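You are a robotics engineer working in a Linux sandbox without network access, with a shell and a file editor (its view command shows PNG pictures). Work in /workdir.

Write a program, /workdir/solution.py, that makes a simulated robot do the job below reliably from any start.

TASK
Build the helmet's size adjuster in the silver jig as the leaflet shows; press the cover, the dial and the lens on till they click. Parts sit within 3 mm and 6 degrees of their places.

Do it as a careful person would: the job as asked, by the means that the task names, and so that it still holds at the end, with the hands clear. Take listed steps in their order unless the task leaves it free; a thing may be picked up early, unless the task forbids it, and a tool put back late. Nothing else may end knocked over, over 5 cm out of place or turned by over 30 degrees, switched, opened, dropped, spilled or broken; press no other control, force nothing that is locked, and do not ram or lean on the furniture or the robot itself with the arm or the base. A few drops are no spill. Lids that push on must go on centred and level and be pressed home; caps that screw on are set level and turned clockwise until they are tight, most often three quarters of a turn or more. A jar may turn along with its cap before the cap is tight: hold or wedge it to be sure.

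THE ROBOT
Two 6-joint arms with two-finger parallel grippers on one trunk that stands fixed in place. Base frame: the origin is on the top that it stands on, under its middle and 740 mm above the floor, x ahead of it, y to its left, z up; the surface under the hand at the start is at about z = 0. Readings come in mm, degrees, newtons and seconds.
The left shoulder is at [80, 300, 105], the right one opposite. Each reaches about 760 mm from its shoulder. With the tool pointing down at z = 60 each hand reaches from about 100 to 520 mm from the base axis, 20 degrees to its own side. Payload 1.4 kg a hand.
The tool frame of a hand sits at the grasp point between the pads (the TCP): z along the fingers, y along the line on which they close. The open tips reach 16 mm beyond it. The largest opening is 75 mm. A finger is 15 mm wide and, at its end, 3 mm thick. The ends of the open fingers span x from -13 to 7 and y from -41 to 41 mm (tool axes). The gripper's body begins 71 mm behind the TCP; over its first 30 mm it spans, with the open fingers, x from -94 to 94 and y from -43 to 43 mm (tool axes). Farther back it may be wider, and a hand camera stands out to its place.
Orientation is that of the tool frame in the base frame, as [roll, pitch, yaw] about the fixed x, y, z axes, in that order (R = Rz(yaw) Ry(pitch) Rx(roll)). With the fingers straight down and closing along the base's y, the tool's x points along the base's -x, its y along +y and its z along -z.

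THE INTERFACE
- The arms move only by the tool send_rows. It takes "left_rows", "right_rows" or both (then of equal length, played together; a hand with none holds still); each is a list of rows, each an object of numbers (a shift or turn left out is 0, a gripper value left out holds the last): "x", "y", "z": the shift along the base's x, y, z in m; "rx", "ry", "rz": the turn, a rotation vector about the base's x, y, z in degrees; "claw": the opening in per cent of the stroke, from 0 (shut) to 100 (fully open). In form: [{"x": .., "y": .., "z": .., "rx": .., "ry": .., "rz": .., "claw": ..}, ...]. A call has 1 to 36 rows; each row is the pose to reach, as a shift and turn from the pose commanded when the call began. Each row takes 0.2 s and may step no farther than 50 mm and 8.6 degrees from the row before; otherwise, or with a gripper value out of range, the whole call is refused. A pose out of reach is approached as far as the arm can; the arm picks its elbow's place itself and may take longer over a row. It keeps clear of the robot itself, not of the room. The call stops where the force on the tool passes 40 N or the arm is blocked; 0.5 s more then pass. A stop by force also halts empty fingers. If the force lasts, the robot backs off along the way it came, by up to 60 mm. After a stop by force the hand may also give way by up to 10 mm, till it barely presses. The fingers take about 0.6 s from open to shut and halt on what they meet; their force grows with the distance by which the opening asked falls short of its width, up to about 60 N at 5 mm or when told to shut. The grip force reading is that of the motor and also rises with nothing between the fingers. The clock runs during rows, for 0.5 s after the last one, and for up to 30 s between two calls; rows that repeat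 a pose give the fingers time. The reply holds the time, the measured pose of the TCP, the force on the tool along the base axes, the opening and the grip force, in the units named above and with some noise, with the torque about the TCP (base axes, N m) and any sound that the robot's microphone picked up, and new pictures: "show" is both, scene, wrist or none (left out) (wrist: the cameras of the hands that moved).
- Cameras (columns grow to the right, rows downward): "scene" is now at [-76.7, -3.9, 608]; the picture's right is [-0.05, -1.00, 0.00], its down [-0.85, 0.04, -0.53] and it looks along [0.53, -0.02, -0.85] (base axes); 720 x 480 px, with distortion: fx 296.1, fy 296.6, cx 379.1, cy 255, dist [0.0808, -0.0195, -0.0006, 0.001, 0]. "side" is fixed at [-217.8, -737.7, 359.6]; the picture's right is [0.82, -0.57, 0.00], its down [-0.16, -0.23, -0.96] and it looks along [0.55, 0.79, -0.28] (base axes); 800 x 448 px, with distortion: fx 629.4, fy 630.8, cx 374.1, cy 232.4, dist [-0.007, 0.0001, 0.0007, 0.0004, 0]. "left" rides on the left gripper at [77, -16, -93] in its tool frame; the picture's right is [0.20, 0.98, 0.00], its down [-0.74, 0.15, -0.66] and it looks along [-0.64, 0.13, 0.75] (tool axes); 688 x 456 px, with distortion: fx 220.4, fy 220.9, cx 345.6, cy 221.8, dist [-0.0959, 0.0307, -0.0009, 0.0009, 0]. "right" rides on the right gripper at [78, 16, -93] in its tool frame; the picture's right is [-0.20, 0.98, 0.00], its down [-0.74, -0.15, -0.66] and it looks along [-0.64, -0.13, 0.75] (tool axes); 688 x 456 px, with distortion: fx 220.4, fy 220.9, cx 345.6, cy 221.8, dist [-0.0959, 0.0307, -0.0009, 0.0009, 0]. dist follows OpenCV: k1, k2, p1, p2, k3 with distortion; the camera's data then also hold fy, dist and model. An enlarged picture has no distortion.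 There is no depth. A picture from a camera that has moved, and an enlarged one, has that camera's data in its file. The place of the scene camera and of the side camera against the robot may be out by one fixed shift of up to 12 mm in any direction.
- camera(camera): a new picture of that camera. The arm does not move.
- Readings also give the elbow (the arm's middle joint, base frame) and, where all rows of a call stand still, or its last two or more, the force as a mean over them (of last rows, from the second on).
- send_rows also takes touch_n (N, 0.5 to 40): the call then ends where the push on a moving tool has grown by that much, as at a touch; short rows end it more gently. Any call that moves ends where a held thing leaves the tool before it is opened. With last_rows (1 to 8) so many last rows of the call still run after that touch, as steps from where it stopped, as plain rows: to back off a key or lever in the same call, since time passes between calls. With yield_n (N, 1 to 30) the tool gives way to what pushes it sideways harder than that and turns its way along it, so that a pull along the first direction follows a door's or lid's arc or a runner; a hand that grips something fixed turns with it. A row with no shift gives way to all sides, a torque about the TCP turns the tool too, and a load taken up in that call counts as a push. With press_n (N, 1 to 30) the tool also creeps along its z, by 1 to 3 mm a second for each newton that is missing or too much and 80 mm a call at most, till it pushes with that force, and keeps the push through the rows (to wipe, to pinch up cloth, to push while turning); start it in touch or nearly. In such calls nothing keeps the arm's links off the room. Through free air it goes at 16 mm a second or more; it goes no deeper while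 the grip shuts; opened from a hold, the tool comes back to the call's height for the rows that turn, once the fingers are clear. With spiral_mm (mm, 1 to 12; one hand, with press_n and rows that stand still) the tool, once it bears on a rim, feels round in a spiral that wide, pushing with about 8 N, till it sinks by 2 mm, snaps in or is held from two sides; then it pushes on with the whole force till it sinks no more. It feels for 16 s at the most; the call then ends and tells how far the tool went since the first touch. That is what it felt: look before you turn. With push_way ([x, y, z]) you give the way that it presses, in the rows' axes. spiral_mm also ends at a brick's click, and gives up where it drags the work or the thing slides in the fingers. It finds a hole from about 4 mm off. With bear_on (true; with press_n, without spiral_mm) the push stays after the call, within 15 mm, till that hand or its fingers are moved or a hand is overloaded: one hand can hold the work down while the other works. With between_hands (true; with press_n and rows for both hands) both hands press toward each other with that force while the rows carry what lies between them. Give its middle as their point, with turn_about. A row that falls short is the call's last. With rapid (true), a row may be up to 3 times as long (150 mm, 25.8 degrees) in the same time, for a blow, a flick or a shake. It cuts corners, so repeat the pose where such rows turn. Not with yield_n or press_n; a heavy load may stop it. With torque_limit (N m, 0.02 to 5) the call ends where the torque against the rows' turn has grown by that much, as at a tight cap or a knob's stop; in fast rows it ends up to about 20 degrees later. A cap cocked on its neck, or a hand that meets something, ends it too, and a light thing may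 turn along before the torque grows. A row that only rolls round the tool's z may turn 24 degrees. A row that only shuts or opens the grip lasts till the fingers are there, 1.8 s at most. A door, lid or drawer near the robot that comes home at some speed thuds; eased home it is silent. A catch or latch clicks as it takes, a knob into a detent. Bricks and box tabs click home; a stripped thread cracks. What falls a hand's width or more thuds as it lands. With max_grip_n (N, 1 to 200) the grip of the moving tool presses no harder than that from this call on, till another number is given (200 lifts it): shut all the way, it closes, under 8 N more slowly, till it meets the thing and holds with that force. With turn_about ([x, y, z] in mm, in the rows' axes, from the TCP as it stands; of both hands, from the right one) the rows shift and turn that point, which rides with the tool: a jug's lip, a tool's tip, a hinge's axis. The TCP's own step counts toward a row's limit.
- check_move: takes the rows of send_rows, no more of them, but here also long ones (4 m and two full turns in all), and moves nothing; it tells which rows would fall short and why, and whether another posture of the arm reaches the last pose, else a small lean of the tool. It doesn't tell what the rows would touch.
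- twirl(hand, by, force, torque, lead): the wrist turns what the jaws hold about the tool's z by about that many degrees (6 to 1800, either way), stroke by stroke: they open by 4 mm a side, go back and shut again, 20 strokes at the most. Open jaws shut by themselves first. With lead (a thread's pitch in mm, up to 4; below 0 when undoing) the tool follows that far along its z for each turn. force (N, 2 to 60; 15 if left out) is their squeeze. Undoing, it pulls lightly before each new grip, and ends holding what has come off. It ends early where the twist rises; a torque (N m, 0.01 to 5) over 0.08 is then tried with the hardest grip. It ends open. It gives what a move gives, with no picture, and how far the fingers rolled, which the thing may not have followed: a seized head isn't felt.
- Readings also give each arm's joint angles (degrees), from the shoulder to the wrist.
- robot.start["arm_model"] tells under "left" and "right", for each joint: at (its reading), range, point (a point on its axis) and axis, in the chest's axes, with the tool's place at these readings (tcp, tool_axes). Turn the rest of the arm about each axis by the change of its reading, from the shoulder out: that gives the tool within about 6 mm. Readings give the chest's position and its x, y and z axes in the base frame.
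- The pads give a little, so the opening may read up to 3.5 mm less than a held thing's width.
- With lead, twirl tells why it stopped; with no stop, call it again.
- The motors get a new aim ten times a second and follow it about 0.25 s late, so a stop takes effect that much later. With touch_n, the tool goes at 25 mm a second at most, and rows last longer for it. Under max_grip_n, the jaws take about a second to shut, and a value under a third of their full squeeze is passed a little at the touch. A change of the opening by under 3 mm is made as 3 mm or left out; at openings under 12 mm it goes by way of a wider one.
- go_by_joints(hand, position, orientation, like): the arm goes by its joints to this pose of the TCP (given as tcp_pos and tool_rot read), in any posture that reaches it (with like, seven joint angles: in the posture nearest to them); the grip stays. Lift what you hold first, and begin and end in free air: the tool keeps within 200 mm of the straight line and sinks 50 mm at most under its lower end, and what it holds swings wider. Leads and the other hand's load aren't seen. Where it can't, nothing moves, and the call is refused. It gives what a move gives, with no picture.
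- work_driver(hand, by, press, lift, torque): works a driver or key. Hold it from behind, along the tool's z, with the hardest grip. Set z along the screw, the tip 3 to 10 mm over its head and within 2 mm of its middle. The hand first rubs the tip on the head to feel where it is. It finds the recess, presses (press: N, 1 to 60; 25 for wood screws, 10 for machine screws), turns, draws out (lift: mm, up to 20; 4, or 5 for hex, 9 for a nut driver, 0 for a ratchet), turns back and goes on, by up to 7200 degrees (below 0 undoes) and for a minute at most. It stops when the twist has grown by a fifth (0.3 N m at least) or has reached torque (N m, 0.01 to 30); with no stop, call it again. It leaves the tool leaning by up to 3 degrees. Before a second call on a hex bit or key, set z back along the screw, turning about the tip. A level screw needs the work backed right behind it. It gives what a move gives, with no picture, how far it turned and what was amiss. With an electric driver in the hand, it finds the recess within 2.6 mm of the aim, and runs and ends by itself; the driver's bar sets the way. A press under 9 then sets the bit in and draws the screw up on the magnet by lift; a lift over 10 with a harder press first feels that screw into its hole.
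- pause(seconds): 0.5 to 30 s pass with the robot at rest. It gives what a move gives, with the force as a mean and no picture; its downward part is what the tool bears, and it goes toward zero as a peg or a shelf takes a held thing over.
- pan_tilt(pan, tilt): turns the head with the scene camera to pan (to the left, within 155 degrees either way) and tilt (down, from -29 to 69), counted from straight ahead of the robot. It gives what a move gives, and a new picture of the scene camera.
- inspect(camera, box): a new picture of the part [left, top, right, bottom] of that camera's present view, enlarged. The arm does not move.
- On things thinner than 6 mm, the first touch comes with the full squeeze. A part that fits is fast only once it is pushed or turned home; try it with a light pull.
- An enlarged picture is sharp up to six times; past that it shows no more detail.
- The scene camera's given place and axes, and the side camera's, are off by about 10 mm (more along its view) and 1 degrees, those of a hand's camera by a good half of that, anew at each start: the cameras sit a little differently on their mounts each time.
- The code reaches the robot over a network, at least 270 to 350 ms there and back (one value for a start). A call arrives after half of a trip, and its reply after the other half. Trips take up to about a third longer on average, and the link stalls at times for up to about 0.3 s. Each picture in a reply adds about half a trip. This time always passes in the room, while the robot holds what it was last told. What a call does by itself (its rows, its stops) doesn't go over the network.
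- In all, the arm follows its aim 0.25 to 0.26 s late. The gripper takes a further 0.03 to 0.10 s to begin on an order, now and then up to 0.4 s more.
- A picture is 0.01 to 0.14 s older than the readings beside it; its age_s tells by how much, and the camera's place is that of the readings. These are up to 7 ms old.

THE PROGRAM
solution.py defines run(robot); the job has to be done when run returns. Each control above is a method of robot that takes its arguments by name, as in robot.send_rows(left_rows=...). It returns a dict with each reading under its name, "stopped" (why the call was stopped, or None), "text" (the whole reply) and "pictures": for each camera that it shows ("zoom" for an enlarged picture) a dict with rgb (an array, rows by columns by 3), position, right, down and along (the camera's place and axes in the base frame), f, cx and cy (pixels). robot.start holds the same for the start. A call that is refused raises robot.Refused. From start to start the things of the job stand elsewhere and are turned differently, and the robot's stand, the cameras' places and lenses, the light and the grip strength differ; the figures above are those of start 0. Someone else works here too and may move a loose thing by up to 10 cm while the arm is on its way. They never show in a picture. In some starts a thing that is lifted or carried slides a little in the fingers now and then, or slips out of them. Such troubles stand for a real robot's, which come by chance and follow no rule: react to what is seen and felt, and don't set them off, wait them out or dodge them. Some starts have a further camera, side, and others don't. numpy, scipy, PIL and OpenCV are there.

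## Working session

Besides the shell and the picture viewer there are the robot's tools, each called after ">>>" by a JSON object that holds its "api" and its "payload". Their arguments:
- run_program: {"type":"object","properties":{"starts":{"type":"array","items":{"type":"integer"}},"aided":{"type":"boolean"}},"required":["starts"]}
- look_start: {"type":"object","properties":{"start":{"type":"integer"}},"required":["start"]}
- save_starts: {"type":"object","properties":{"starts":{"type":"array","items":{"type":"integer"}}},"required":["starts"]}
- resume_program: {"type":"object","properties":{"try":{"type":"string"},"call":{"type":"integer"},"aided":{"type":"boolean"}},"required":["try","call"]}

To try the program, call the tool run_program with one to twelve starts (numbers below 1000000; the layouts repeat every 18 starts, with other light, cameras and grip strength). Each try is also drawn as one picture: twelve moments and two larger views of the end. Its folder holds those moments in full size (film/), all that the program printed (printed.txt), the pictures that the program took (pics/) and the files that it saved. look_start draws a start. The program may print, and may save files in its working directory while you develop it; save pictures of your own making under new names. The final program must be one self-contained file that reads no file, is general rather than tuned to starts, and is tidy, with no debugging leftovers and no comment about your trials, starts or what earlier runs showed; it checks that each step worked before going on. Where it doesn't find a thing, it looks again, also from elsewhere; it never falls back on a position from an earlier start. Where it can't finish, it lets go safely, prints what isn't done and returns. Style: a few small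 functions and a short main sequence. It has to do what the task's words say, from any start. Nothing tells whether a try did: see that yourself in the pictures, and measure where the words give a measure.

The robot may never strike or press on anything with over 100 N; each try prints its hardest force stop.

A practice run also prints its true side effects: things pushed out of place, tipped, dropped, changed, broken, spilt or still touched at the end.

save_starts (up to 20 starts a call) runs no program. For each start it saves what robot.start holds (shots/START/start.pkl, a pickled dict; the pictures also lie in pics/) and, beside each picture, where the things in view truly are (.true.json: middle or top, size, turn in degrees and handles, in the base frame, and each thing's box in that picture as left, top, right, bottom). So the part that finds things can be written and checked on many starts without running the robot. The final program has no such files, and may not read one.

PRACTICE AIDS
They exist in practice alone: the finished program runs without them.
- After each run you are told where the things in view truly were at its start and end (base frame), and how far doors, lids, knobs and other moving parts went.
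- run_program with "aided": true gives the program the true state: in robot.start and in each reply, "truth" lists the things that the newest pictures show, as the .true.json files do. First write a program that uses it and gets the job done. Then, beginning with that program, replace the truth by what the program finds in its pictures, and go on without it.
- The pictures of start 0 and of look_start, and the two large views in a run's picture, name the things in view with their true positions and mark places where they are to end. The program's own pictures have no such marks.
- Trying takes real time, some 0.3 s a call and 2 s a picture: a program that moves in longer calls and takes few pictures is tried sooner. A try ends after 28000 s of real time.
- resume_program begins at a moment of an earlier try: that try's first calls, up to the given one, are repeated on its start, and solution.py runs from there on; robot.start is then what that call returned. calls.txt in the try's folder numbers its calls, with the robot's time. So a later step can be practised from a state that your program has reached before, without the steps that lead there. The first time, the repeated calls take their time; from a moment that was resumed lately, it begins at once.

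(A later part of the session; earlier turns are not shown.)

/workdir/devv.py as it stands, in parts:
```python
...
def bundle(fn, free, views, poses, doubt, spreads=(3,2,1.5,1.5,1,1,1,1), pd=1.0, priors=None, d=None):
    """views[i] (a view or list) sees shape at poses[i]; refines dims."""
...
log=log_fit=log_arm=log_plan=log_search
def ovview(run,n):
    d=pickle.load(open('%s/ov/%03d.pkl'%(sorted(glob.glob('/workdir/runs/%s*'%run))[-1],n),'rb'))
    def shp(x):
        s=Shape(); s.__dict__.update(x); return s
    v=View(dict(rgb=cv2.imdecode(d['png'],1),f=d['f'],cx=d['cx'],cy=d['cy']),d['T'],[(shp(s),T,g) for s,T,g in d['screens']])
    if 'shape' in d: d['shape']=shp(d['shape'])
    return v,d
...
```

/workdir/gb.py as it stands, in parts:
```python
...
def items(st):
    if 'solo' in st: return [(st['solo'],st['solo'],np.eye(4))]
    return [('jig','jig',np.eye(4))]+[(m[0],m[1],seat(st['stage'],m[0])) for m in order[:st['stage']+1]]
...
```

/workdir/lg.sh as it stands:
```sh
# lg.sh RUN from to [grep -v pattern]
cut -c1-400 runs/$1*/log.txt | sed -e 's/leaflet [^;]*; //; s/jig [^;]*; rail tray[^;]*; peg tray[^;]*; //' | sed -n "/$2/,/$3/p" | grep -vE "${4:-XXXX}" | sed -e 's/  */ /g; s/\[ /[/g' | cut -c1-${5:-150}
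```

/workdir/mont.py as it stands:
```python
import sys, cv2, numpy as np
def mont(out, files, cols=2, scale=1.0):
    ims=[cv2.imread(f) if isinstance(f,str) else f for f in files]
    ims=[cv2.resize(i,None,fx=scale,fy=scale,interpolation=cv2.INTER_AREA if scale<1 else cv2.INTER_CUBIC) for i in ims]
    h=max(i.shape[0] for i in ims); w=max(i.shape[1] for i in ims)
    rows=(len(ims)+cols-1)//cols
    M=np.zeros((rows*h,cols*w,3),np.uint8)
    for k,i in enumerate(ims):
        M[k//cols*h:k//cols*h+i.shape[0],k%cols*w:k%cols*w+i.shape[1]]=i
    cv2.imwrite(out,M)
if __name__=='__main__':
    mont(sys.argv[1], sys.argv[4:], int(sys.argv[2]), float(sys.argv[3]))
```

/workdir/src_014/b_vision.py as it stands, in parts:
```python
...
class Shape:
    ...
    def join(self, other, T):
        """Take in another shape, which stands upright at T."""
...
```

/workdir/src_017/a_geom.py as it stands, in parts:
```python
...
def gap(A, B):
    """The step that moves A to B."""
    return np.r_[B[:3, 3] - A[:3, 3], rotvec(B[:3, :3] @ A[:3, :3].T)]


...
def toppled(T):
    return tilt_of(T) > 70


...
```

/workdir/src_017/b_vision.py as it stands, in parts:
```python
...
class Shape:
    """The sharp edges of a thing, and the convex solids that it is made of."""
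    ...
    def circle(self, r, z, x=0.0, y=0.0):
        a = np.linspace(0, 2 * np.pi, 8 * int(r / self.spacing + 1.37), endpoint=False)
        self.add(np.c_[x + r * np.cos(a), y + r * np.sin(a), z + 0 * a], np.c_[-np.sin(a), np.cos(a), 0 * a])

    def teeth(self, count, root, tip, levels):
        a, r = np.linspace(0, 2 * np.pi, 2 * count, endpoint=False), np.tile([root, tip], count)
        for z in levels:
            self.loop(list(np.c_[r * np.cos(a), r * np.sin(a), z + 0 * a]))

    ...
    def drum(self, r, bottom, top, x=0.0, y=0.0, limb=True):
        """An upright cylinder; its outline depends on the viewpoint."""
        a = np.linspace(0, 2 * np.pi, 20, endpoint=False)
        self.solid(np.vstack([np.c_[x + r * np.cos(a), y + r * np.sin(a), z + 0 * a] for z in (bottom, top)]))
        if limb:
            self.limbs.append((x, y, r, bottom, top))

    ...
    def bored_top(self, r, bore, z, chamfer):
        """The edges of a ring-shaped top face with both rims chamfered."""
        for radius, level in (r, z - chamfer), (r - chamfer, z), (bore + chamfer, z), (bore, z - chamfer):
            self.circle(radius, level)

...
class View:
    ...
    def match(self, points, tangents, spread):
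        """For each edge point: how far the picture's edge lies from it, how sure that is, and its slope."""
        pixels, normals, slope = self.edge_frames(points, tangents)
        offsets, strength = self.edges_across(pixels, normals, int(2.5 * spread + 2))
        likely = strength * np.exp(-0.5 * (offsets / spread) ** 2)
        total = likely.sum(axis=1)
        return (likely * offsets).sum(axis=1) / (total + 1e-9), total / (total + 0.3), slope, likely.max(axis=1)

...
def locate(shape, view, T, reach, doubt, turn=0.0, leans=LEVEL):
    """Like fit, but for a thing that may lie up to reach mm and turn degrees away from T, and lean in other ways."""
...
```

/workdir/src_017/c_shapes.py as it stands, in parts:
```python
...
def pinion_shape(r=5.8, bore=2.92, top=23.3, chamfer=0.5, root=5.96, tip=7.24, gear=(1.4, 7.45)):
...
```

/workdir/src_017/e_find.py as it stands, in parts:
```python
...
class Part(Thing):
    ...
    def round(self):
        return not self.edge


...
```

View /workdir/v/a.png

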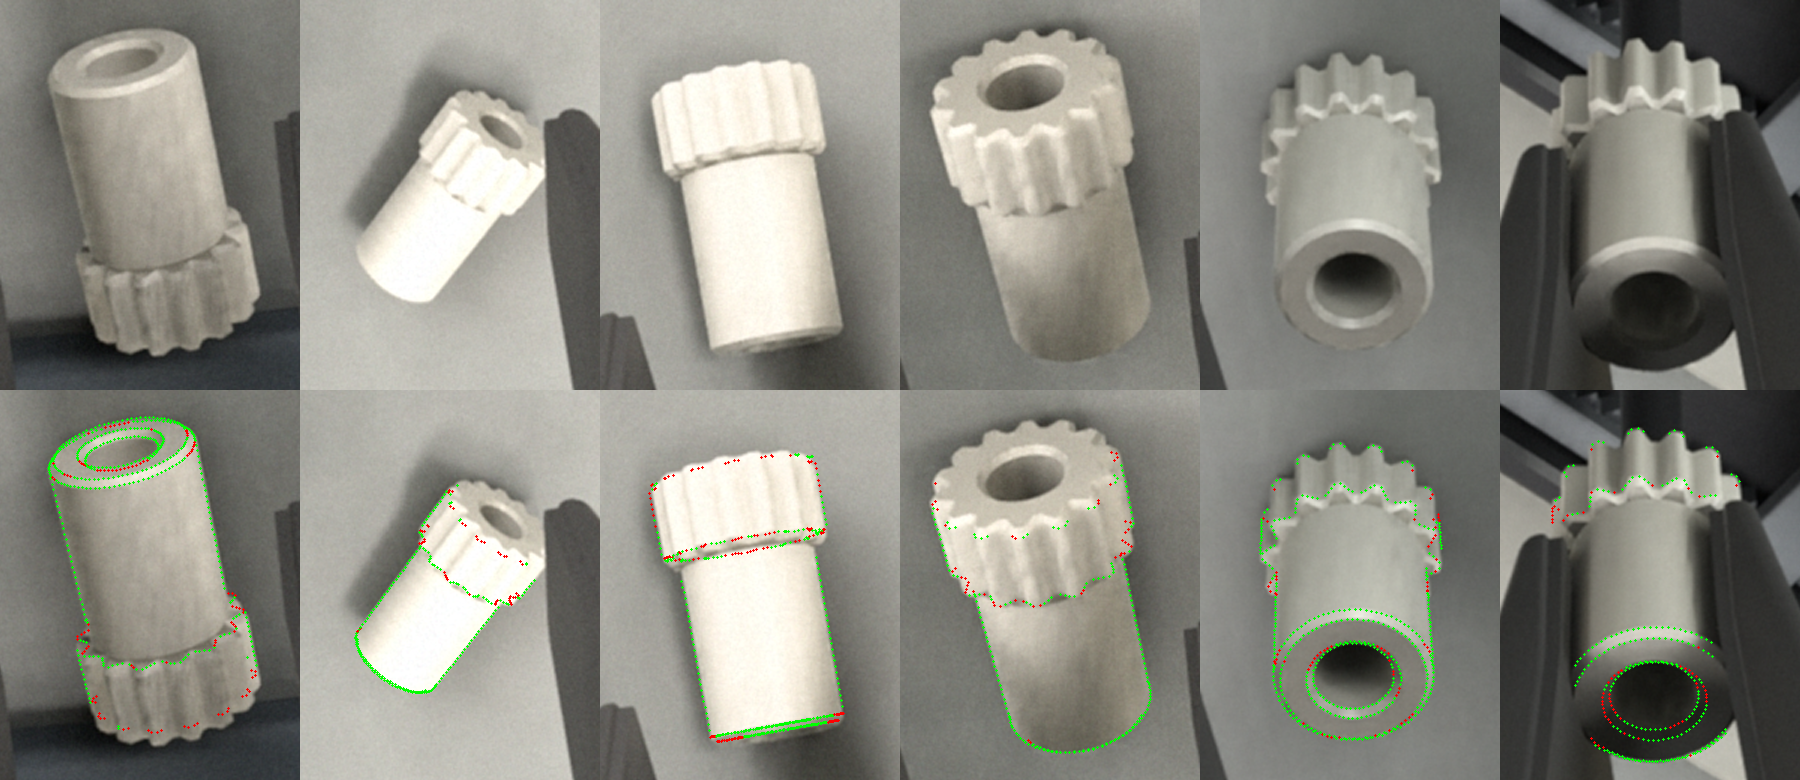

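```bash
cd /workdir && cat > t25.py <<'E'
from devv import *
def pin2(r=5.8, bore=2.92, top=23.3, chamfer=0.5, root=5.96, tip=7.24, gear=(0.5, 7.45), foot=0.0):
    s = Shape(0.5)
    s.drum(6.4, 0.7, 6.8, limb=False)
    s.drum(r, 9, top - chamfer - 0.1)
    s.bored_top(r, bore, top, chamfer)
    s.circle(bore + chamfer, foot)
    s.teeth(14, root, tip, gear)
    s.limbs.append((0, 0, tip - 0.12, *gear))
    return s
import re
views=[];poses=[]
for run in sorted(glob.glob('runs/017_*')):
    for l in open(run+'/log.txt'):
        m=re.match(r'  #(\d+) pinion (fine|held|rough) ([\d.]+)',l)
        if m and float(m.group(3))>0.55:
            v,d=ovview(run[5:],int(m.group(1)))
            if (toppled(d['seen']) and abs(d['seen'][1,3]+300)<60) or m.group(2)=='fine':
                T,s=locate(pin2(),v,d['seen'],2,(2,2,1,1.5,1.5,3),12)
                print(run,m.groups(),round(s,2),gap(d['seen'],T))
                views.append(v); poses.append(T)
d,poses=bundle(pin2,['bore','top','root','tip','gear.0','gear.1','foot'],views,poses,(5,5,5,5,5,5),(2,1.5,1,1,1,1))
E
python t25.py
```

```text
runs/017_start37 ('39', 'fine', '0.69') 0.66 [ 0.01  0.   -0.02 -0.02 -0.01  0.3 ]
runs/017_start48 ('36', 'fine', '0.65') 0.61 [ 0.39  0.1  -0.24  0.09 -0.63 -0.88]
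runs/017_start50 ('40', 'fine', '0.76') 0.71 [ 0.86 -0.49 -0.8  -0.51 -0.84 -0.46]
runs/017_start52 ('45', 'fine', '0.75') 0.74 [-0.13 -0.43 -0.4  -0.67  0.19 -0.11]
runs/017_start53 ('14', 'fine', '0.74') 0.71 [ 0.19 -0.7  -0.56 -0.86 -0.25  0.22]
runs/017_start53 ('43', 'fine', '0.67') 0.64 [ 0.68  0.35 -0.7   0.41 -0.65  2.18]
runs/017_start54 ('40', 'fine', '0.70') 0.66 [ 0.07  0.92 -0.82  0.91 -0.01  0.36]
runs/017_start56 ('52', 'fine', '0.70') 0.67 [-0.01  0.05 -0.1  -0.03  0.04  0.15]
runs/017_start57 ('4', 'fine', '0.75') 0.69 [ 0.61 -0.45 -0.62 -0.52 -0.63  0.63]
runs/017_start57 ('41', 'fine', '0.75') 0.69 [ 0.51 -0.27 -0.46 -0.27 -0.58  1.88]
runs/017_start58 ('42', 'fine', '0.71') 0.68 [ 0.8   0.12 -0.69  0.09 -0.84  0.09]
runs/017_start62 ('49', 'fine', '0.67') 0.64 [ 1.18  0.14 -1.14  0.34 -0.93  1.56]
runs/017_start65 ('79', 'rough', '0.66') 0.66 [-0.59  0.29  1.59  1.26 -0.65  0.27]
runs/017_start65 ('80', 'rough', '0.63') 0.64 [-0.58  0.15  1.42  0.98 -0.41  0.12]
runs/017_start65 ('81', 'fine', '0.64') 0.67 [ 0.87 -0.2  -1.77 -1.77  0.49 -0.16]
runs/017_start65 ('82', 'held', '0.69') 0.71 [ 1.04 -0.44 -1.76 -8.21  0.48 -1.42]
runs/017_start65 ('84', 'rough', '0.62') 0.64 [-0.45 -0.31  1.42  1.72 -3.93 -0.46]
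runs/017_start65 ('90', 'rough', '0.61') 0.63 [-0.51 -0.4   1.6  -0.94  2.92  0.39]
runs/017_start65 ('96', 'rough', '0.66') 0.68 [-0.4  -0.28  1.13 -3.34  7.99  0.96]
runs/017_start65 ('101', 'rough', '0.62') 0.66 [-0.27 -0.17  0.75  3.23 -7.3  -0.59]
runs/017_start65 ('102', 'rough', '0.64') 0.63 [ 0.2   0.05  0.91 -4.4  13.5   1.38]
runs/017_start65 ('103', 'fine', '0.62') 0.61 [ 0.13 -0.02  0.72 -1.57  3.79  0.7 ]
runs/017_start65 ('106', 'rough', '0.76') 0.67 [-0.23  0.09  0.46  0.52 -0.96  0.05]
runs/017_start65 ('107', 'rough', '0.57') 0.61 [ 0.04 -0.06  1.06 -4.31 11.41  1.1 ]
runs/017_start65 ('108', 'fine', '0.64') 0.67 [-0.02  0.2  -2.45 -2.75  6.92  0.62]
runs/017_start65 ('111', 'rough', '0.75') 0.7 [ 0.1  -0.05 -0.13  0.79 -1.03 -0.11]
runs/017_start65 ('116', 'rough', '0.76') 0.7 [ 0.15 -0.08 -0.24  0.46 -0.25 -0.01]
runs/017_start65 ('117', 'rough', '0.80') 0.72 [ 0.17 -0.43  0.13  1.82  2.01 -0.33]
runs/017_start65 ('118', 'fine', '0.75') 0.68 [ 0.18 -0.31  0.32  1.61  1.73 -0.33]
runs/017_start65 ('121', 'rough', '0.67') 0.65 [-0.64  0.17  0.87  0.79 -1.23  0.46]
runs/017_start65 ('122', 'rough', '0.58') 0.6 [ 0.22 -0.08  1.46 -1.1   9.89  0.93]
runs/017_start65 ('123', 'fine', '0.62') 0.62 [-0.49  0.36 -2.79  1.41 14.1   1.43]
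runs/017_start65 ('124', 'held', '0.58') 0.53 [ 0.2  -0.04  1.32 -2.08 12.18  0.27]
runs/017_start65 ('126', 'fine', '0.72') 0.67 [ 0.9  -0.09 -0.83 -0.1  -0.87  0.24]
runs/017_start83 ('65', 'rough', '0.61') 0.61 [-0.68  0.31  2.04  0.53 -0.78  0.16]
runs/017_start83 ('66', 'rough', '0.62') 0.63 [-0.54  0.16  1.54  0.78 -0.46  0.06]
runs/017_start83 ('67', 'fine', '0.63') 0.66 [-0.71  0.23  1.69 -0.36 -0.68  0.12]
runs/017_start83 ('68', 'held', '0.68') 0.68 [ 1.02 -0.12 -2.25  6.53  1.35  0.83]
runs/017_start83 ('72', 'rough', '0.74') 0.64 [ 0.59 -0.87 -1.66 -0.67 -0.94 -0.02]
runs/017_start83 ('73', 'rough', '0.62') 0.63 [ -0.29   0.21  -1.24  -1.9  -11.06  -2.24]
runs/017_start83 ('74', 'rough', '0.76') 0.69 [-0.03 -0.06 -0.2  -0.06  0.65  0.08]
runs/017_start83 ('75', 'fine', '0.72') 0.64 [-0.09 -0.69 -0.2   2.1   0.21 -0.13]
runs/017_start83 ('76', 'held', '0.69') 0.62 [-0.06 -0.55  0.01  2.06 -0.13 -0.5 ]
runs/017_start83 ('78', 'rough', '0.75') 0.66 [-0.41  0.15  0.96  1.08 -0.69  0.27]
runs/017_start83 ('79', 'rough', '0.63') 0.66 [ 0.04 -0.16  1.37 -2.56 10.4   1.42]
runs/017_start83 ('80', 'fine', '0.56') 0.59 [-0.03  0.55 -3.26 -3.98 15.82  2.74]
runs/017_start83 ('83', 'rough', '0.75') 0.66 [-0.17  0.09  0.53  0.81 -0.34  0.09]
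runs/017_start83 ('87', 'rough', '0.76') 0.72 [ 0.04 -0.38  0.04  3.81  0.77  1.3 ]
runs/017_start83 ('91', 'rough', '0.78') 0.67 [-0.07  0.05  0.23  0.41 -0.4   0.03]
runs/017_start83 ('95', 'rough', '0.76') 0.66 [ 0.06 -0.06 -0.13  0.35 -0.11  0.05]
runs/017_start83 ('99', 'rough', '0.79') 0.71 [ 0.12 -0.38  0.03  3.85  0.04  1.03]
runs/017_start83 ('103', 'rough', '0.78') 0.71 [ 0.19 -0.48 -0.28  3.59  0.38  1.09]
runs/017_start83 ('107', 'rough', '0.77') 0.68 [-0.06  0.03  0.21  0.6  -0.65  0.01]
runs/017_start83 ('111', 'rough', '0.76') 0.71 [ 0.02 -0.34  0.16  3.53  1.02  1.25]
bore=2.89(0.00)  top=23.28(0.40)  root=5.75(0.01)  tip=7.18(0.00)  gear.0=0.46(0.40)  gear.1=7.56(0.40)  foot=0.01(0.40)
share [0.65 0.59 0.7  0.72 0.69 0.64 0.67 0.66 0.7  0.69 0.67 0.65 0.69 0.68 0.7  0.73 0.66 0.66 0.71 0.67 0.64 0.64 0.67 0.62 0.7  0.69 0.69 0.72 0.68 0.64 0.63 0.66 0.59 0.68 0.65 0.67 0.7  0.69 0.64
 0.62 0.67 0.64 0.59 0.65 0.66 0.61 0.65 0.7  0.66 0.66 0.7  0.71 0.66 0.7 ]
```

```bash
cd /workdir && cat > t26.py <<'E'
from devv import *
import re
def pin2(r=5.8, bore=2.89, top=23.28, chamfer=0.5, root=5.75, tip=7.18, gear=(0.46, 7.56), foot=0.0,k=1):
    r,bore,top,root,tip=[k*x for x in (r,bore,top,root,tip)]; gear=(gear[0]*k,gear[1]*k)
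    s = Shape(0.5)
    s.drum(6.4, 0.7, 6.8, limb=False)
    s.drum(r, 9, top - chamfer - 0.1)
    s.bored_top(r, bore, top, chamfer)
    s.circle(bore + chamfer, foot)
    s.teeth(14, root, tip, gear)
    s.limbs.append((0, 0, tip - 0.12, *gear))
    return s
models=[pinion_shape(),pin2(),pin2(k=.99)]
res={}
for run in sorted(glob.glob('runs/017_*')):
    L=open(run+'/log.txt').read()
    L=L[L.index('== pinion'):L.index('== cover') if '== cover' in L else None]
    if 'pinion seated' not in L: continue
    n=int(re.findall(r'#(\d+) pinion seated',L)[-1]); v,d=ovview(run[5:],n)
    row=[]
    for m in models:
        T,s=locate(m,v,d['seen'],1,(2,2,1.5,.3,.3,3),12); row+=[T[2,3]-14.5,s]
    n=int(re.findall(r'#(\d+) pinion held',L)[-1]); v,d=ovview(run[5:],n)
    for m in models:
        T,s=locate(m,v,d['seen'],1,(2,2,1.5,1,1,3),12); row+=[T[2,3]-d['seen'][2,3],s]
    pr=re.findall(r'press \[([^\]]*)\]',L)
    print(run,np.array(row),pr)
    res[run]=row
print(np.mean(list(res.values()),0))
E
python t26.py
```

```text
runs/017_start37 [ 2.13  0.71  2.66  0.67  4.15  0.67  0.05  0.68 -0.91  0.59  0.28  0.6 ] [' 0.6  1.4 23.7  1.2 -0.9  0.0']
runs/017_start48 [ 1.25  0.69  1.17  0.65  2.59  0.65  0.02  0.71 -0.67  0.65  0.5   0.65] [' 0.2  0.3  0.2  0.1 -0.7  0.0']
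runs/017_start50 [ 2.05  0.71  1.62  0.67  3.37  0.67  0.08  0.77 -0.32  0.71  0.18  0.72] [' 0.8  0.6 24.0  0.4 -0.8 -0.0']
runs/017_start52 [ 2.22  0.64  2.49  0.6   4.08  0.6   0.06  0.72 -0.01  0.65  1.37  0.65] [' 0.7 -0.4  0.9  0.2 -0.7  0.1']
runs/017_start53 [ 1.4   0.68  1.93  0.63  3.24  0.63 -0.01  0.74 -0.73  0.66  0.48  0.67] ['-0.1 -0.6  0.4 -0.0 -0.1 -0.1']
runs/017_start54 [ 1.77  0.73  1.71  0.69  3.08  0.69 -0.01  0.78 -0.79  0.7   0.37  0.71] [' 0.7 -0.4  0.5 -0.4 -0.4  0.2']
runs/017_start56 [ 1.61  0.68  2.01  0.62  3.41  0.63  0.02  0.67 -0.82  0.59  0.29  0.6 ] [' 0.1  0.4  0.6  0.3 -0.1 -0.0']
runs/017_start57 [ 1.02  0.72  1.44  0.65  2.84  0.66  0.    0.75 -0.87  0.66  0.3   0.68] [' 0.5 -0.5  0.9  0.0  0.0  0.1']
runs/017_start58 [ 1.93  0.69  1.69  0.65  3.17  0.66 -0.    0.71 -0.74  0.64  0.42  0.64] ['-1.2 -0.2  1.1 -0.3 -0.1 -0.2']
runs/017_start62 [ 2.46  0.71  3.17  0.66  4.59  0.67  0.01  0.77 -1.12  0.68  0.2   0.69] ['-0.2  0.1  1.5  0.3 -0.4  0.1']
runs/017_start65 [ 2.9   0.69  2.82  0.65  4.34  0.65  0.02  0.7  -1.17  0.63  0.14  0.64] [' 1.4  1.2 24.0  0.4 -0.4  0.1', ' 0.1 -0.3  1.5  0.0 -0.2 -0.1']
[ 1.89  0.69  2.07  0.65  3.53  0.65  0.02  0.73 -0.74  0.65  0.41  0.66]
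```

```bash
cd /workdir && bash lg.sh 017_start53 "== cover" "== ratchet" "XXXX" 200 | head -40;  bash lg.sh 017_start53 "== dial" "== lamp" "XXXX" 200 | head -30
```

```text
== cover t=350
 snapshot call 197
 go room 28 [0.3 -1.3 2.1 -0.0 0.1 -0.2] F [-0.3, -1.3, -0.1] open 74.6
 #53 scout cover 0.3 None
 go room 45 [-0.1 3.1 0.7 -0.5 0.1 0.7] F [-1.3, -0.3, -0.6] open 74.6
 #54 scout cover 0.3 None
 go room 45 [0.1 0.0 -0.2 -0.7 0.3 -0.7] F [0.4, 0.8, -0.1] open 74.6
 #55 scout cover 0.3 None
 go room 52 [1.7 -0.7 -1.6 -0.5 0.2 0.7] F [0.0, 1.0, -0.4] open 74.6
 go room 53 [-1.7 -0.7 3.1 -0.4 -0.2 0.2] F [-3.8, 5.0, -2.3] open 74.4
 #56 scout cover 0.3 None
 go room 56 [1.0 2.1 -3.2 0.5 0.5 -0.4] F [1.1, -1.6, 0.7] open 74.4
 #57 scout cover 0.3 None
 go room 63 [-1.1 -0.5 1.8 0.7 0.3 -0.2] F [0.1, 0.6, -0.2] open 74.4
 go room 55 [-2.3 3.0 3.0 0.2 -0.3 -0.3] F [-1.8, -0.1, -1.5] open 74.6
 #58 scout cover 0.3 None
 go room 33 [3.1 -2.7 -1.7 0.1 0.2 0.3] F [-0.2, -0.1, -0.7] open 74.6
 #59 scout cover 0.3 None
 go room -50 [-1.6 -1.3 0.2 -0.4 0.0 -0.9] F [1.3, -0.5, -0.7] open 74.6
 #60 scout cover 0.3 None
 go room 31 [-1.6 0.5 0.4 -0.0 0.4 0.7] F [1.2, 0.5, 0.1] open 74.6
 go room 31 [0.2 -3.7 0.8 -0.3 -0.2 0.9] F [-0.3, -0.6, 0.7] open 74.4
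 #61 scout cover 0.3 None
 go room 34 [0.6 1.7 0.1 -0.0 -0.4 -0.6] F [-1.2, 0.1, -0.8] open 74.4
 #62 scout cover 0.3 None
 go room 33 [1.9 -0.9 -1.2 -0.4 -0.2 -0.5] F [1.0, 0.2, 0.3] open 74.4
 #63 scout cover 2.2 (array([218.6, 360.2, -2.3]), 0)
 #64 cover rough 0.83 [-0.2 0.1 0.4 1.0 0.3 0.5] at [218.4 360.3 -1.9] tilt 1
 plan cover left cost 17 tilt 8 lean 7 room 4.6 [14.9 181.0 83.7 -4.3 -5.5 -52.9]
 go room -50 [-13.7 -34.1 26.6 -1.2 5.5 43.5] F [1.0, 0.7, 1.0] open 49.4
 #65 cover rough 0.85 [0.3 -0.0 0.1 -0.1 -0.2 -0.2] at [218.7 360.3 -1.8] tilt 1
 #66 cover fine 0.89 [0.0 0.0 0.1 0.1 -0.1 -0.0] at [218.7 360.3 -1.7] tilt 1
 grasp [-17.2 -32.0 55.3 -1.3 5.8 43.8] F [0.8, 0.8, 0.6] open 49.4
TROUBLE the fingers don't get round the cover
 go room -50 [1.4 2.2 -0.5 0.8 0.1 -0.6] F [0.8, -0.2, -1.0] open 49.4
 stand 0.91 [0.7 -10.8 -12.0 -0.5 -0.3 -0.5]
 #67 search cover 5.2 (221,353,-1 t1); ratchet ring 4.7 (407,-273,10 t23); spacer 1.8 (405,-380,13 t1); dial 6.5 (418,92,0 t0); lamp board 6.6 (329,-276,-0 t0); lens 4.7 (153,-153,-1 t0)
 snapshot call 248
 plan cover left cost 43 tilt 8 lean 8 room 5.6 [13.7 181.6 85.3 -4.2 -6.8 -52.5]
 go room 24 [-1.1 -0.5 1.3 0.4 0.1 0.3] F [0.4, 0.1, -0.1] open 49.4
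== dial t=718
 snapshot call 399
 plan dial left cost 8 tilt 0 lean 0 room 10.0 [-32.9 453.3 84.4 0.0 -0.1 -27.1]
 go room 28 [-0.2 -2.9 -1.9 -0.1 0.3 -0.2] F [-0.4, -1.8, -0.2] open 29.6
 go room 33 [-2.0 -1.5 4.2 0.1 0.2 0.4] F [-0.6, 0.2, 0.5] open 47.0
 #110 dial rough 0.69 [1.6 2.9 -1.6 0.6 -0.5 2.9] at [419.9 94.6 -1.6] tilt 1
 #111 dial fine 0.73 [-0.1 0.6 0.0 0.3 -0.0 -0.0] at [419.7 95.2 -1.5] tilt 1
 grasp [2.7 -1.2 3.3 -0.5 -0.2 0.2] F [-1.2, 0.6, -0.5] open 47.0
TROUBLE the fingers don't get round the dial
 go room 31 [0.3 3.3 4.4 -0.1 0.2 -0.1] F [-0.4, 0.7, 0.2] open 54.1
 stand 0.91 [0.7 -10.8 -12.0 -0.5 -0.3 -0.5]
 #112 search dial 6.5 (418,92,0 t0); lamp board 6.7 (329,-276,-0 t0); lens 4.6 (153,-153,-1 t0)
 snapshot call 422
 plan dial left cost 9 tilt 0 lean 0 room 10.0 [-35.1 438.4 84.4 0.0 -0.1 -54.9]
 go room 27 [-0.3 -5.2 1.0 -0.2 -0.2 0.4] F [1.7, 0.3, 0.6] open 47.0
 #113 dial rough 0.70 [1.3 1.7 -1.2 0.7 -0.7 11.6] at [419.6 93.4 -1.1] tilt 1
 #114 dial fine 0.71 [0.7 1.5 -0.3 0.1 0.0 0.0] at [420.2 94.9 -1.5] tilt 1
 grasp [-0.1 0.3 -0.7 0.2 -0.4 -0.0] F [-0.1, -0.2, 0.4] open 47.0
 shut F [0.6, -0.9, 1.1] open 34.7
 #115 dial held 0.77 [0.1 -1.2 0.9 0.3 -0.4 0.0] at [419.7 96.0 20.2] tilt 1
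 seating 5 None
 go room 29 [2.2 -0.6 5.7 -0.4 0.1 0.4] F [-2.5, 5.3, -1.5] open 34.7
 #116 jig 0.70 [-0.7 -0.5 0.1 -0.0 -1.2 -0.3] at [339.7 -40.5 0.1] tilt 1
 #117 dial held 0.78 [-0.0 0.0 -0.1 -0.0 0.0 0.0] at [342.2 -39.8 53.0] tilt 2
 #118 ratchet ring seated 0.81 [-0.2 0.1 0.6 0.0 -0.0 0.9] at [341.0 -39.4 26.4] tilt 0
 #119 jig 0.68 [0.5 0.4 -0.2 -0.0 0.0 0.0] at [340.9 -39.6 -0.2] tilt 0
 #120 dial held 0.77 [-0.1 -0.0 -0.0 -0.0 0.0 0.0] at [340.5 -40.5 55.1] tilt 0
 #121 ratchet ring seated 0.84 [-0.1 -0.1 0.6 0.0 0.0 0.1] at [340.9 -39.4 26.4] tilt 0
 probe [0.0 0.0 0.0]
 #122 jig 0.68 [1.0 0.2 0.1 -0.1 -0.1 0.2] at [341.4 -39.7 0.1] tilt 0
```

```bash
cd /workdir && awk '$1>=399 && $1<=414' runs/017_start53/trace.txt | sed -e 's/  */ /g; s/\[ /[/g; s/ M \[[^]]*\]//' | cut -c1-230; echo; awk '$1>=224 && $1<=238' runs/017_start53/trace.txt | sed -e 's/  */ /g; s/\[ /[/g; s/ M \[[^]]*\]//' | cut -c1-230
```

```text
400 r 28 ask [-404.9 -461.0 42.1 0.7 0.1 -131.8] went [-405.1 -463.9 40.2 0.3 0.1 -132.0] at [-61.4 -506.0 116.2] F [-0.4, -1.8, -0.2] J [-119.8, 3.8, 0.0, 103.0, 74.7, 90.9, -0.7] op 29.6 
401 l 30 ask [472.6 -424.8 -59.0 2.3 1.3 -179.5] went [470.5 -426.3 -54.7 2.0 1.6 -179.1] at [415.0 85.5 62.9] F [-0.6, 0.2, 0.5] J [32.6, 42.9, 0.0, 59.6, 76.9, 87.1, -25.9] op 47.0 
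403 l 3 ask [3.5 4.1 -25.9 -0.0 -0.0 0.0] went [4.0 1.7 -26.7 -0.0 0.0 -0.1] at [419.0 87.2 36.2] F [0.9, -1.0, 0.8] J [32.2, 43.8, 0.0, 64.0, 71.7, 87.1, -26.5] op 47.0 
404 l 2 ask [-0.4 2.4 0.8 -0.0 -0.0 0.0] went [0.1 2.6 -1.9 0.2 0.2 -0.0] at [419.1 89.8 34.3] F [0.4, 0.0, -0.2] J [31.9, 43.8, 0.0, 64.5, 71.5, 87.1, -26.8] op 47.0 
405 l 2 ask [-0.5 -0.2 2.7 0.0 0.0 -0.0] went [-0.4 -0.2 0.4 0.0 0.0 -0.1] at [418.7 89.6 34.7] F [-1.3, 0.9, -0.1] J [31.9, 43.8, 0.0, 64.4, 71.6, 87.1, -26.8] op 47.0 
406 l 2 ask [-0.1 -0.0 2.3 0.0 0.0 -0.0] went [0.6 0.3 1.6 0.1 -0.1 0.0] at [419.3 89.9 36.3] F [-0.8, 0.6, 0.2] J [31.9, 43.8, 0.0, 64.1, 71.9, 87.2, -26.8] op 47.0 
408 l 2 ask [-1.1 0.2 -10.7 0.6 -0.8 -0.2] went [-1.9 1.6 -11.9 0.7 -0.2 0.0] at [417.4 91.5 24.4] F [2.3, -0.9, 0.4] J [32.1, 43.7, 0.0, 67.1, 69.1, 87.9, -26.6] op 47.0 
409 l 2 ask [1.0 -1.4 -1.8 0.0 0.0 -0.0] went [0.1 -0.6 -0.6 -0.0 -0.1 0.0] at [417.5 90.9 23.8] F [0.2, 0.7, -0.9] J [32.2, 43.7, 0.0, 67.1, 69.0, 87.9, -26.6] op 47.0 
410 l 2 ask [0.9 -0.8 -1.2 0.0 0.0 -0.0] went [1.3 -0.9 0.8 -0.2 -0.2 0.0] at [418.8 90.0 24.6] F [0.1, 1.2, -0.1] J [32.2, 43.7, 0.0, 66.9, 68.9, 87.9, -26.6] op 47.0 
411 l 2 ask [-0.5 0.2 -2.0 0.0 0.0 -0.0] went [1.2 -0.8 -0.9 -0.2 -0.3 0.0] at [420.0 89.2 23.7] F [0.5, -0.2, 0.9] J [32.2, 43.7, 0.0, 67.1, 68.4, 87.9, -26.6] op 47.0 
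412 l 2 ask [-1.7 1.0 -1.1 0.0 0.0 -0.0] went [-3.7 2.3 -6.4 0.4 0.7 -0.0] at [416.3 91.5 17.3] F [2.1, -0.3, -0.1] J [32.2, 43.7, 0.0, 68.7, 67.6, 87.9, -26.5] op 47.0 
413 l 2 ask [2.1 -1.4 5.3 0.0 0.0 -0.0] went [4.7 -2.6 8.6 -0.6 -0.8 0.0] at [421.0 88.9 25.9] F [-1.2, 0.6, -0.5] J [32.2, 43.7, 0.0, 66.6, 68.7, 87.9, -26.6] op 47.0 
414 l 3 ask [0.0 0.0 0.0 0.0 0.0 0.0] went [-0.1 0.2 0.6 0.2 -0.1 -0.1] at [420.9 89.1 26.5] F [-0.5, 0.2, 0.4] J [32.2, 43.7, 0.0, 66.5, 68.9, 88.0, -26.6] op 54.1 

226 l 16 ask [-7.7 74.5 -49.0 3.9 -12.6 -97.3] went [-21.5 40.2 -21.5 0.4 -5.9 -53.9] at [202.9 322.7 75.9] F [1.0, 0.7, 1.0] J [-13.2, -20.3, 0.0, 132.1, 65.9, 84.5, -6.9] op 49.4 
228 l 7 ask [16.0 32.9 -47.3 2.1 -7.7 -43.6] went [-0.1 0.0 0.0 0.0 0.0 0.0] at [202.8 322.7 75.9] F [1.9, -0.5, 0.2] J [-13.2, -20.3, 0.0, 132.1, 65.9, 84.5, -6.9] op 49.4 
229 l 7 ask [16.1 32.9 -47.3 2.1 -7.7 -43.6] went [0.0 0.0 0.0 0.0 0.0 0.0] at [202.8 322.7 75.9] F [1.4, 0.0, 0.6] J [-13.2, -20.3, 0.0, 132.1, 65.9, 84.5, -6.9] op 49.4 
230 l 7 ask [16.1 32.9 -47.3 2.1 -7.7 -43.6] went [0.0 0.0 -0.1 0.0 0.0 0.0] at [202.8 322.7 75.8] F [1.9, -0.3, 1.1] J [-13.2, -20.3, 0.0, 132.1, 65.9, 84.5, -6.9] op 49.4 
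231 l 7 ask [16.1 32.9 -47.2 2.1 -7.7 -43.6] went [0.0 0.0 0.0 0.0 0.0 0.0] at [202.8 322.7 75.8] F [-0.6, 0.1, 0.5] J [-13.2, -20.3, 0.0, 132.1, 65.9, 84.5, -6.9] op 49.4 
232 l 7 ask [16.1 32.9 -47.2 2.1 -7.7 -43.6] went [-0.1 0.0 0.0 0.0 0.0 0.0] at [202.7 322.7 75.8] F [0.7, 0.3, 0.4] J [-13.2, -20.3, 0.0, 132.1, 65.9, 84.5, -6.9] op 49.4 
233 l 7 ask [16.2 32.9 -47.2 2.1 -7.7 -43.6] went [0.0 0.0 0.0 0.0 0.0 0.0] at [202.7 322.7 75.8] F [0.6, 0.4, -0.2] J [-13.2, -20.3, 0.0, 132.1, 65.9, 84.5, -6.9] op 49.4 
234 l 7 ask [16.2 32.9 -47.2 2.1 -7.7 -43.6] went [0.0 0.0 0.0 0.0 0.0 0.0] at [202.7 322.7 75.8] F [1.0, -0.5, 0.9] J [-13.2, -20.3, 0.0, 132.1, 65.9, 84.5, -6.9] op 49.4 
236 l 7 ask [16.8 32.4 -53.3 2.2 -7.9 -43.6] went [0.0 0.0 0.0 0.0 0.0 0.0] at [202.7 322.7 75.8] F [1.0, -0.3, 0.8] J [-13.2, -20.3, 0.0, 132.1, 65.9, 84.5, -6.9] op 49.4 
237 l 7 ask [17.1 32.1 -56.3 2.2 -7.9 -43.6] went [0.0 0.0 -0.1 0.0 0.0 0.0] at [202.7 322.7 75.7] F [0.4, 0.4, 0.2] J [-13.2, -20.3, 0.0, 132.1, 65.9, 84.5, -6.9] op 49.4 
238 l 7 ask [17.1 32.1 -56.2 2.2 -7.9 -43.6] went [0.0 0.0 0.0 0.0 0.0 0.0] at [202.7 322.7 75.7] F [0.7, 0.1, 1.0] J [-13.2, -20.3, 0.0, 132.1, 65.9, 84.5, -6.9] op 49.4 
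```

```bash
cd /workdir && cat > t27.py <<'E'
import glob,re,sys
import numpy as np
for run in sorted(f for p in sys.argv[1:] for f in glob.glob('runs/%s*'%p)):
    L=open(run+'/log.txt').read()
    g=[(np.hypot(*map(float,m.group(3).split()[:2])),m.group(1),m.group(2)) for m in re.finditer(r'#\d+ ([a-z ]+) rough ([\d.]+) \[([^\]]*)\]',L)]
    sh={}
    for m in re.finditer(r'#\d+ ([a-z ]+?) (rough|fine|held|seated) ([\d.]+)',L): sh.setdefault(m.group(2),[]).append((float(m.group(3)),m.group(1)))
    jig=[float(x) for x in re.findall(r'#\d+ jig ([\d.]+)',L)]
    print(run[5:],'maxgap',['%.0f %s %s'%x for x in sorted(g)[::-1][:2]],'| jig %.2f'%min(jig),'|',' '.join('%s %.2f %s'%(k,*min(v)) for k,v in sh.items()),'| cal',re.findall(r'calibrate \w+ ([\d.]+)',L),'probes',L.count('  probe')-L.count('=='),'wring',L.count('wring'),'DOUBT',L.count('DOUBT'),'scouts',L.count(' scout '),'-50:',L.count('room -50'))
E
python t27.py 017; grep -h "  error" runs/017*/log.txt
```

```text
017_start37 maxgap ['12 spacer 0.77', '9 lamp board 0.83'] | jig 0.65 | rough 0.67 left band fine 0.61 housing held 0.57 housing seated 0.00 pinion | cal ['0.90', '0.96'] probes 1 wring 1 DOUBT 0 scouts 0 -50: 0
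017_start48 maxgap ['7 lens 0.77', '6 pinion 0.73'] | jig 0.68 | rough 0.68 housing fine 0.65 housing held 0.64 housing seated 0.00 pinion | cal ['0.96', '0.97'] probes 0 wring 1 DOUBT 0 scouts 0 -50: 0
017_start50 maxgap ['10 lamp board 0.85', '10 spacer 0.80'] | jig 0.69 | rough 0.73 dial fine 0.69 housing held 0.68 housing seated 0.00 pinion | cal ['0.97', '0.96'] probes 2 wring 3 DOUBT 0 scouts 0 -50: 0
017_start52 maxgap ['27 cover 0.81', '18 right band 0.67'] | jig 0.62 | rough 0.66 housing fine 0.62 housing held 0.62 housing seated 0.00 pinion | cal ['0.96', '0.97'] probes 7 wring 0 DOUBT 0 scouts 0 -50: 0
017_start53 maxgap ['6 cover 0.90', '6 ratchet ring 0.71'] | jig 0.66 | rough 0.69 dial fine 0.65 housing held 0.69 housing seated 0.00 pinion | cal ['0.97', '0.97'] probes 3 wring 3 DOUBT 0 scouts 11 -50: 3
017_start54 maxgap ['17 cover 0.97', '9 lens 0.76'] | jig 0.65 | rough 0.62 housing fine 0.63 right band held 0.65 right band seated 0.00 pinion | cal ['0.97', '0.96'] probes 2 wring 0 DOUBT 0 scouts 0 -50: 0
017_start56 maxgap ['21 cover 0.90', '15 left band 0.85'] | jig 0.67 | rough 0.66 pinion fine 0.68 housing held 0.65 housing seated 0.00 pinion | cal ['0.97', '0.95'] probes 1 wring 1 DOUBT 0 scouts 1 -50: 0
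017_start57 maxgap ['18 right band 0.80', '14 cover 0.94'] | jig 0.68 | rough 0.71 dial fine 0.68 housing held 0.68 housing seated 0.00 pinion | cal ['0.98', '0.97'] probes 1 wring 0 DOUBT 0 scouts 0 -50: 0
017_start58 maxgap ['11 lens 0.76', '10 right band 0.83'] | jig 0.65 | rough 0.64 housing fine 0.66 housing held 0.60 pinion seated 0.00 pinion | cal ['0.97', '0.95'] probes 0 wring 1 DOUBT 0 scouts 0 -50: 0
017_start62 maxgap ['9 spacer 0.76', '9 dial 0.74'] | jig 0.68 | rough 0.72 left band fine 0.67 pinion held 0.68 housing seated 0.00 pinion | cal ['0.97', '0.97'] probes 3 wring 4 DOUBT 0 scouts 0 -50: 0
017_start65 maxgap ['69 pinion 0.26', '62 pinion 0.38'] | jig 0.64 | rough 0.24 pinion fine 0.53 pinion held 0.51 pinion seated 0.00 pinion | cal ['0.95', '0.94'] probes 2 wring 1 DOUBT 0 scouts 37 -50: 6
017_start83 maxgap ['30 pinion 0.21', '25 spacer 0.37'] | jig 0.66 | rough 0.21 pinion fine 0.56 pinion held 0.63 housing seated 0.58 housing | cal ['0.97', '0.97'] probes -1 wring 0 DOUBT 0 scouts 29 -50: 1
  error left [-1.0  3.7  1.6 -0.5  2.3 -1.7]
  error right [-0.1  2.7 -1.8  1.9 -1.6  2.5]
  error left [ 0.9 -0.4 -2.0  0.9 -1.2  1.3]
  error right [-0.2 -2.8  0.2  0.5 -0.9 -4.7]
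  error right [-0.4  2.9 -0.2  1.4 -0.4  0.0]
  error left [ 2.0 -2.7 -2.8  1.8 -2.6  0.9]
  error right [-1.0  1.8 -1.2  1.7  0.1 -1.7]
  error left [ 1.7  3.1 -5.6  3.6  0.7 -2.1]
  error right [ 0.1 -5.4  2.0 -1.7  0.8 -0.9]
  error left [-0.6  4.5 -2.2  1.9  2.7 -0.2]
  error left [ 1.0  0.9 -1.3  2.4 -0.1  1.6]
  error right [ 0.6 -4.9  1.8 -2.0  0.3 -1.0]
  error left [ 1.7  1.6 -1.4  2.6 -1.2  0.1]
  error right [ 2.0 -0.2  0.7 -1.4 -3.4 -0.2]
  error left [ -1.3 -11.1   4.2  -4.6  -0.8  -0.5]
  error right [ 0.7  2.3 -1.4  0.9 -2.3 -0.2]
  error left [ 0.3  0.9 -2.2  0.5  0.2 -3.0]
  error right [ 2.3 -4.4 -1.4 -3.3 -1.7  0.1]
  error right [ 0.5  4.4 -0.9  1.4 -2.0  2.6]
  error left [-0.9 -2.9  1.1 -1.7 -0.2  0.9]
  error left [ 1.0  0.8 -1.9  1.8 -0.2 -1.4]
  error right [-1.7  6.6 -2.0  3.9 -0.5  0.0]
  error left [ 1.0  0.3 -2.3  1.8 -0.1 -1.3]
  error right [-1.5  4.8 -2.0  3.7 -0.5  0.3]
```

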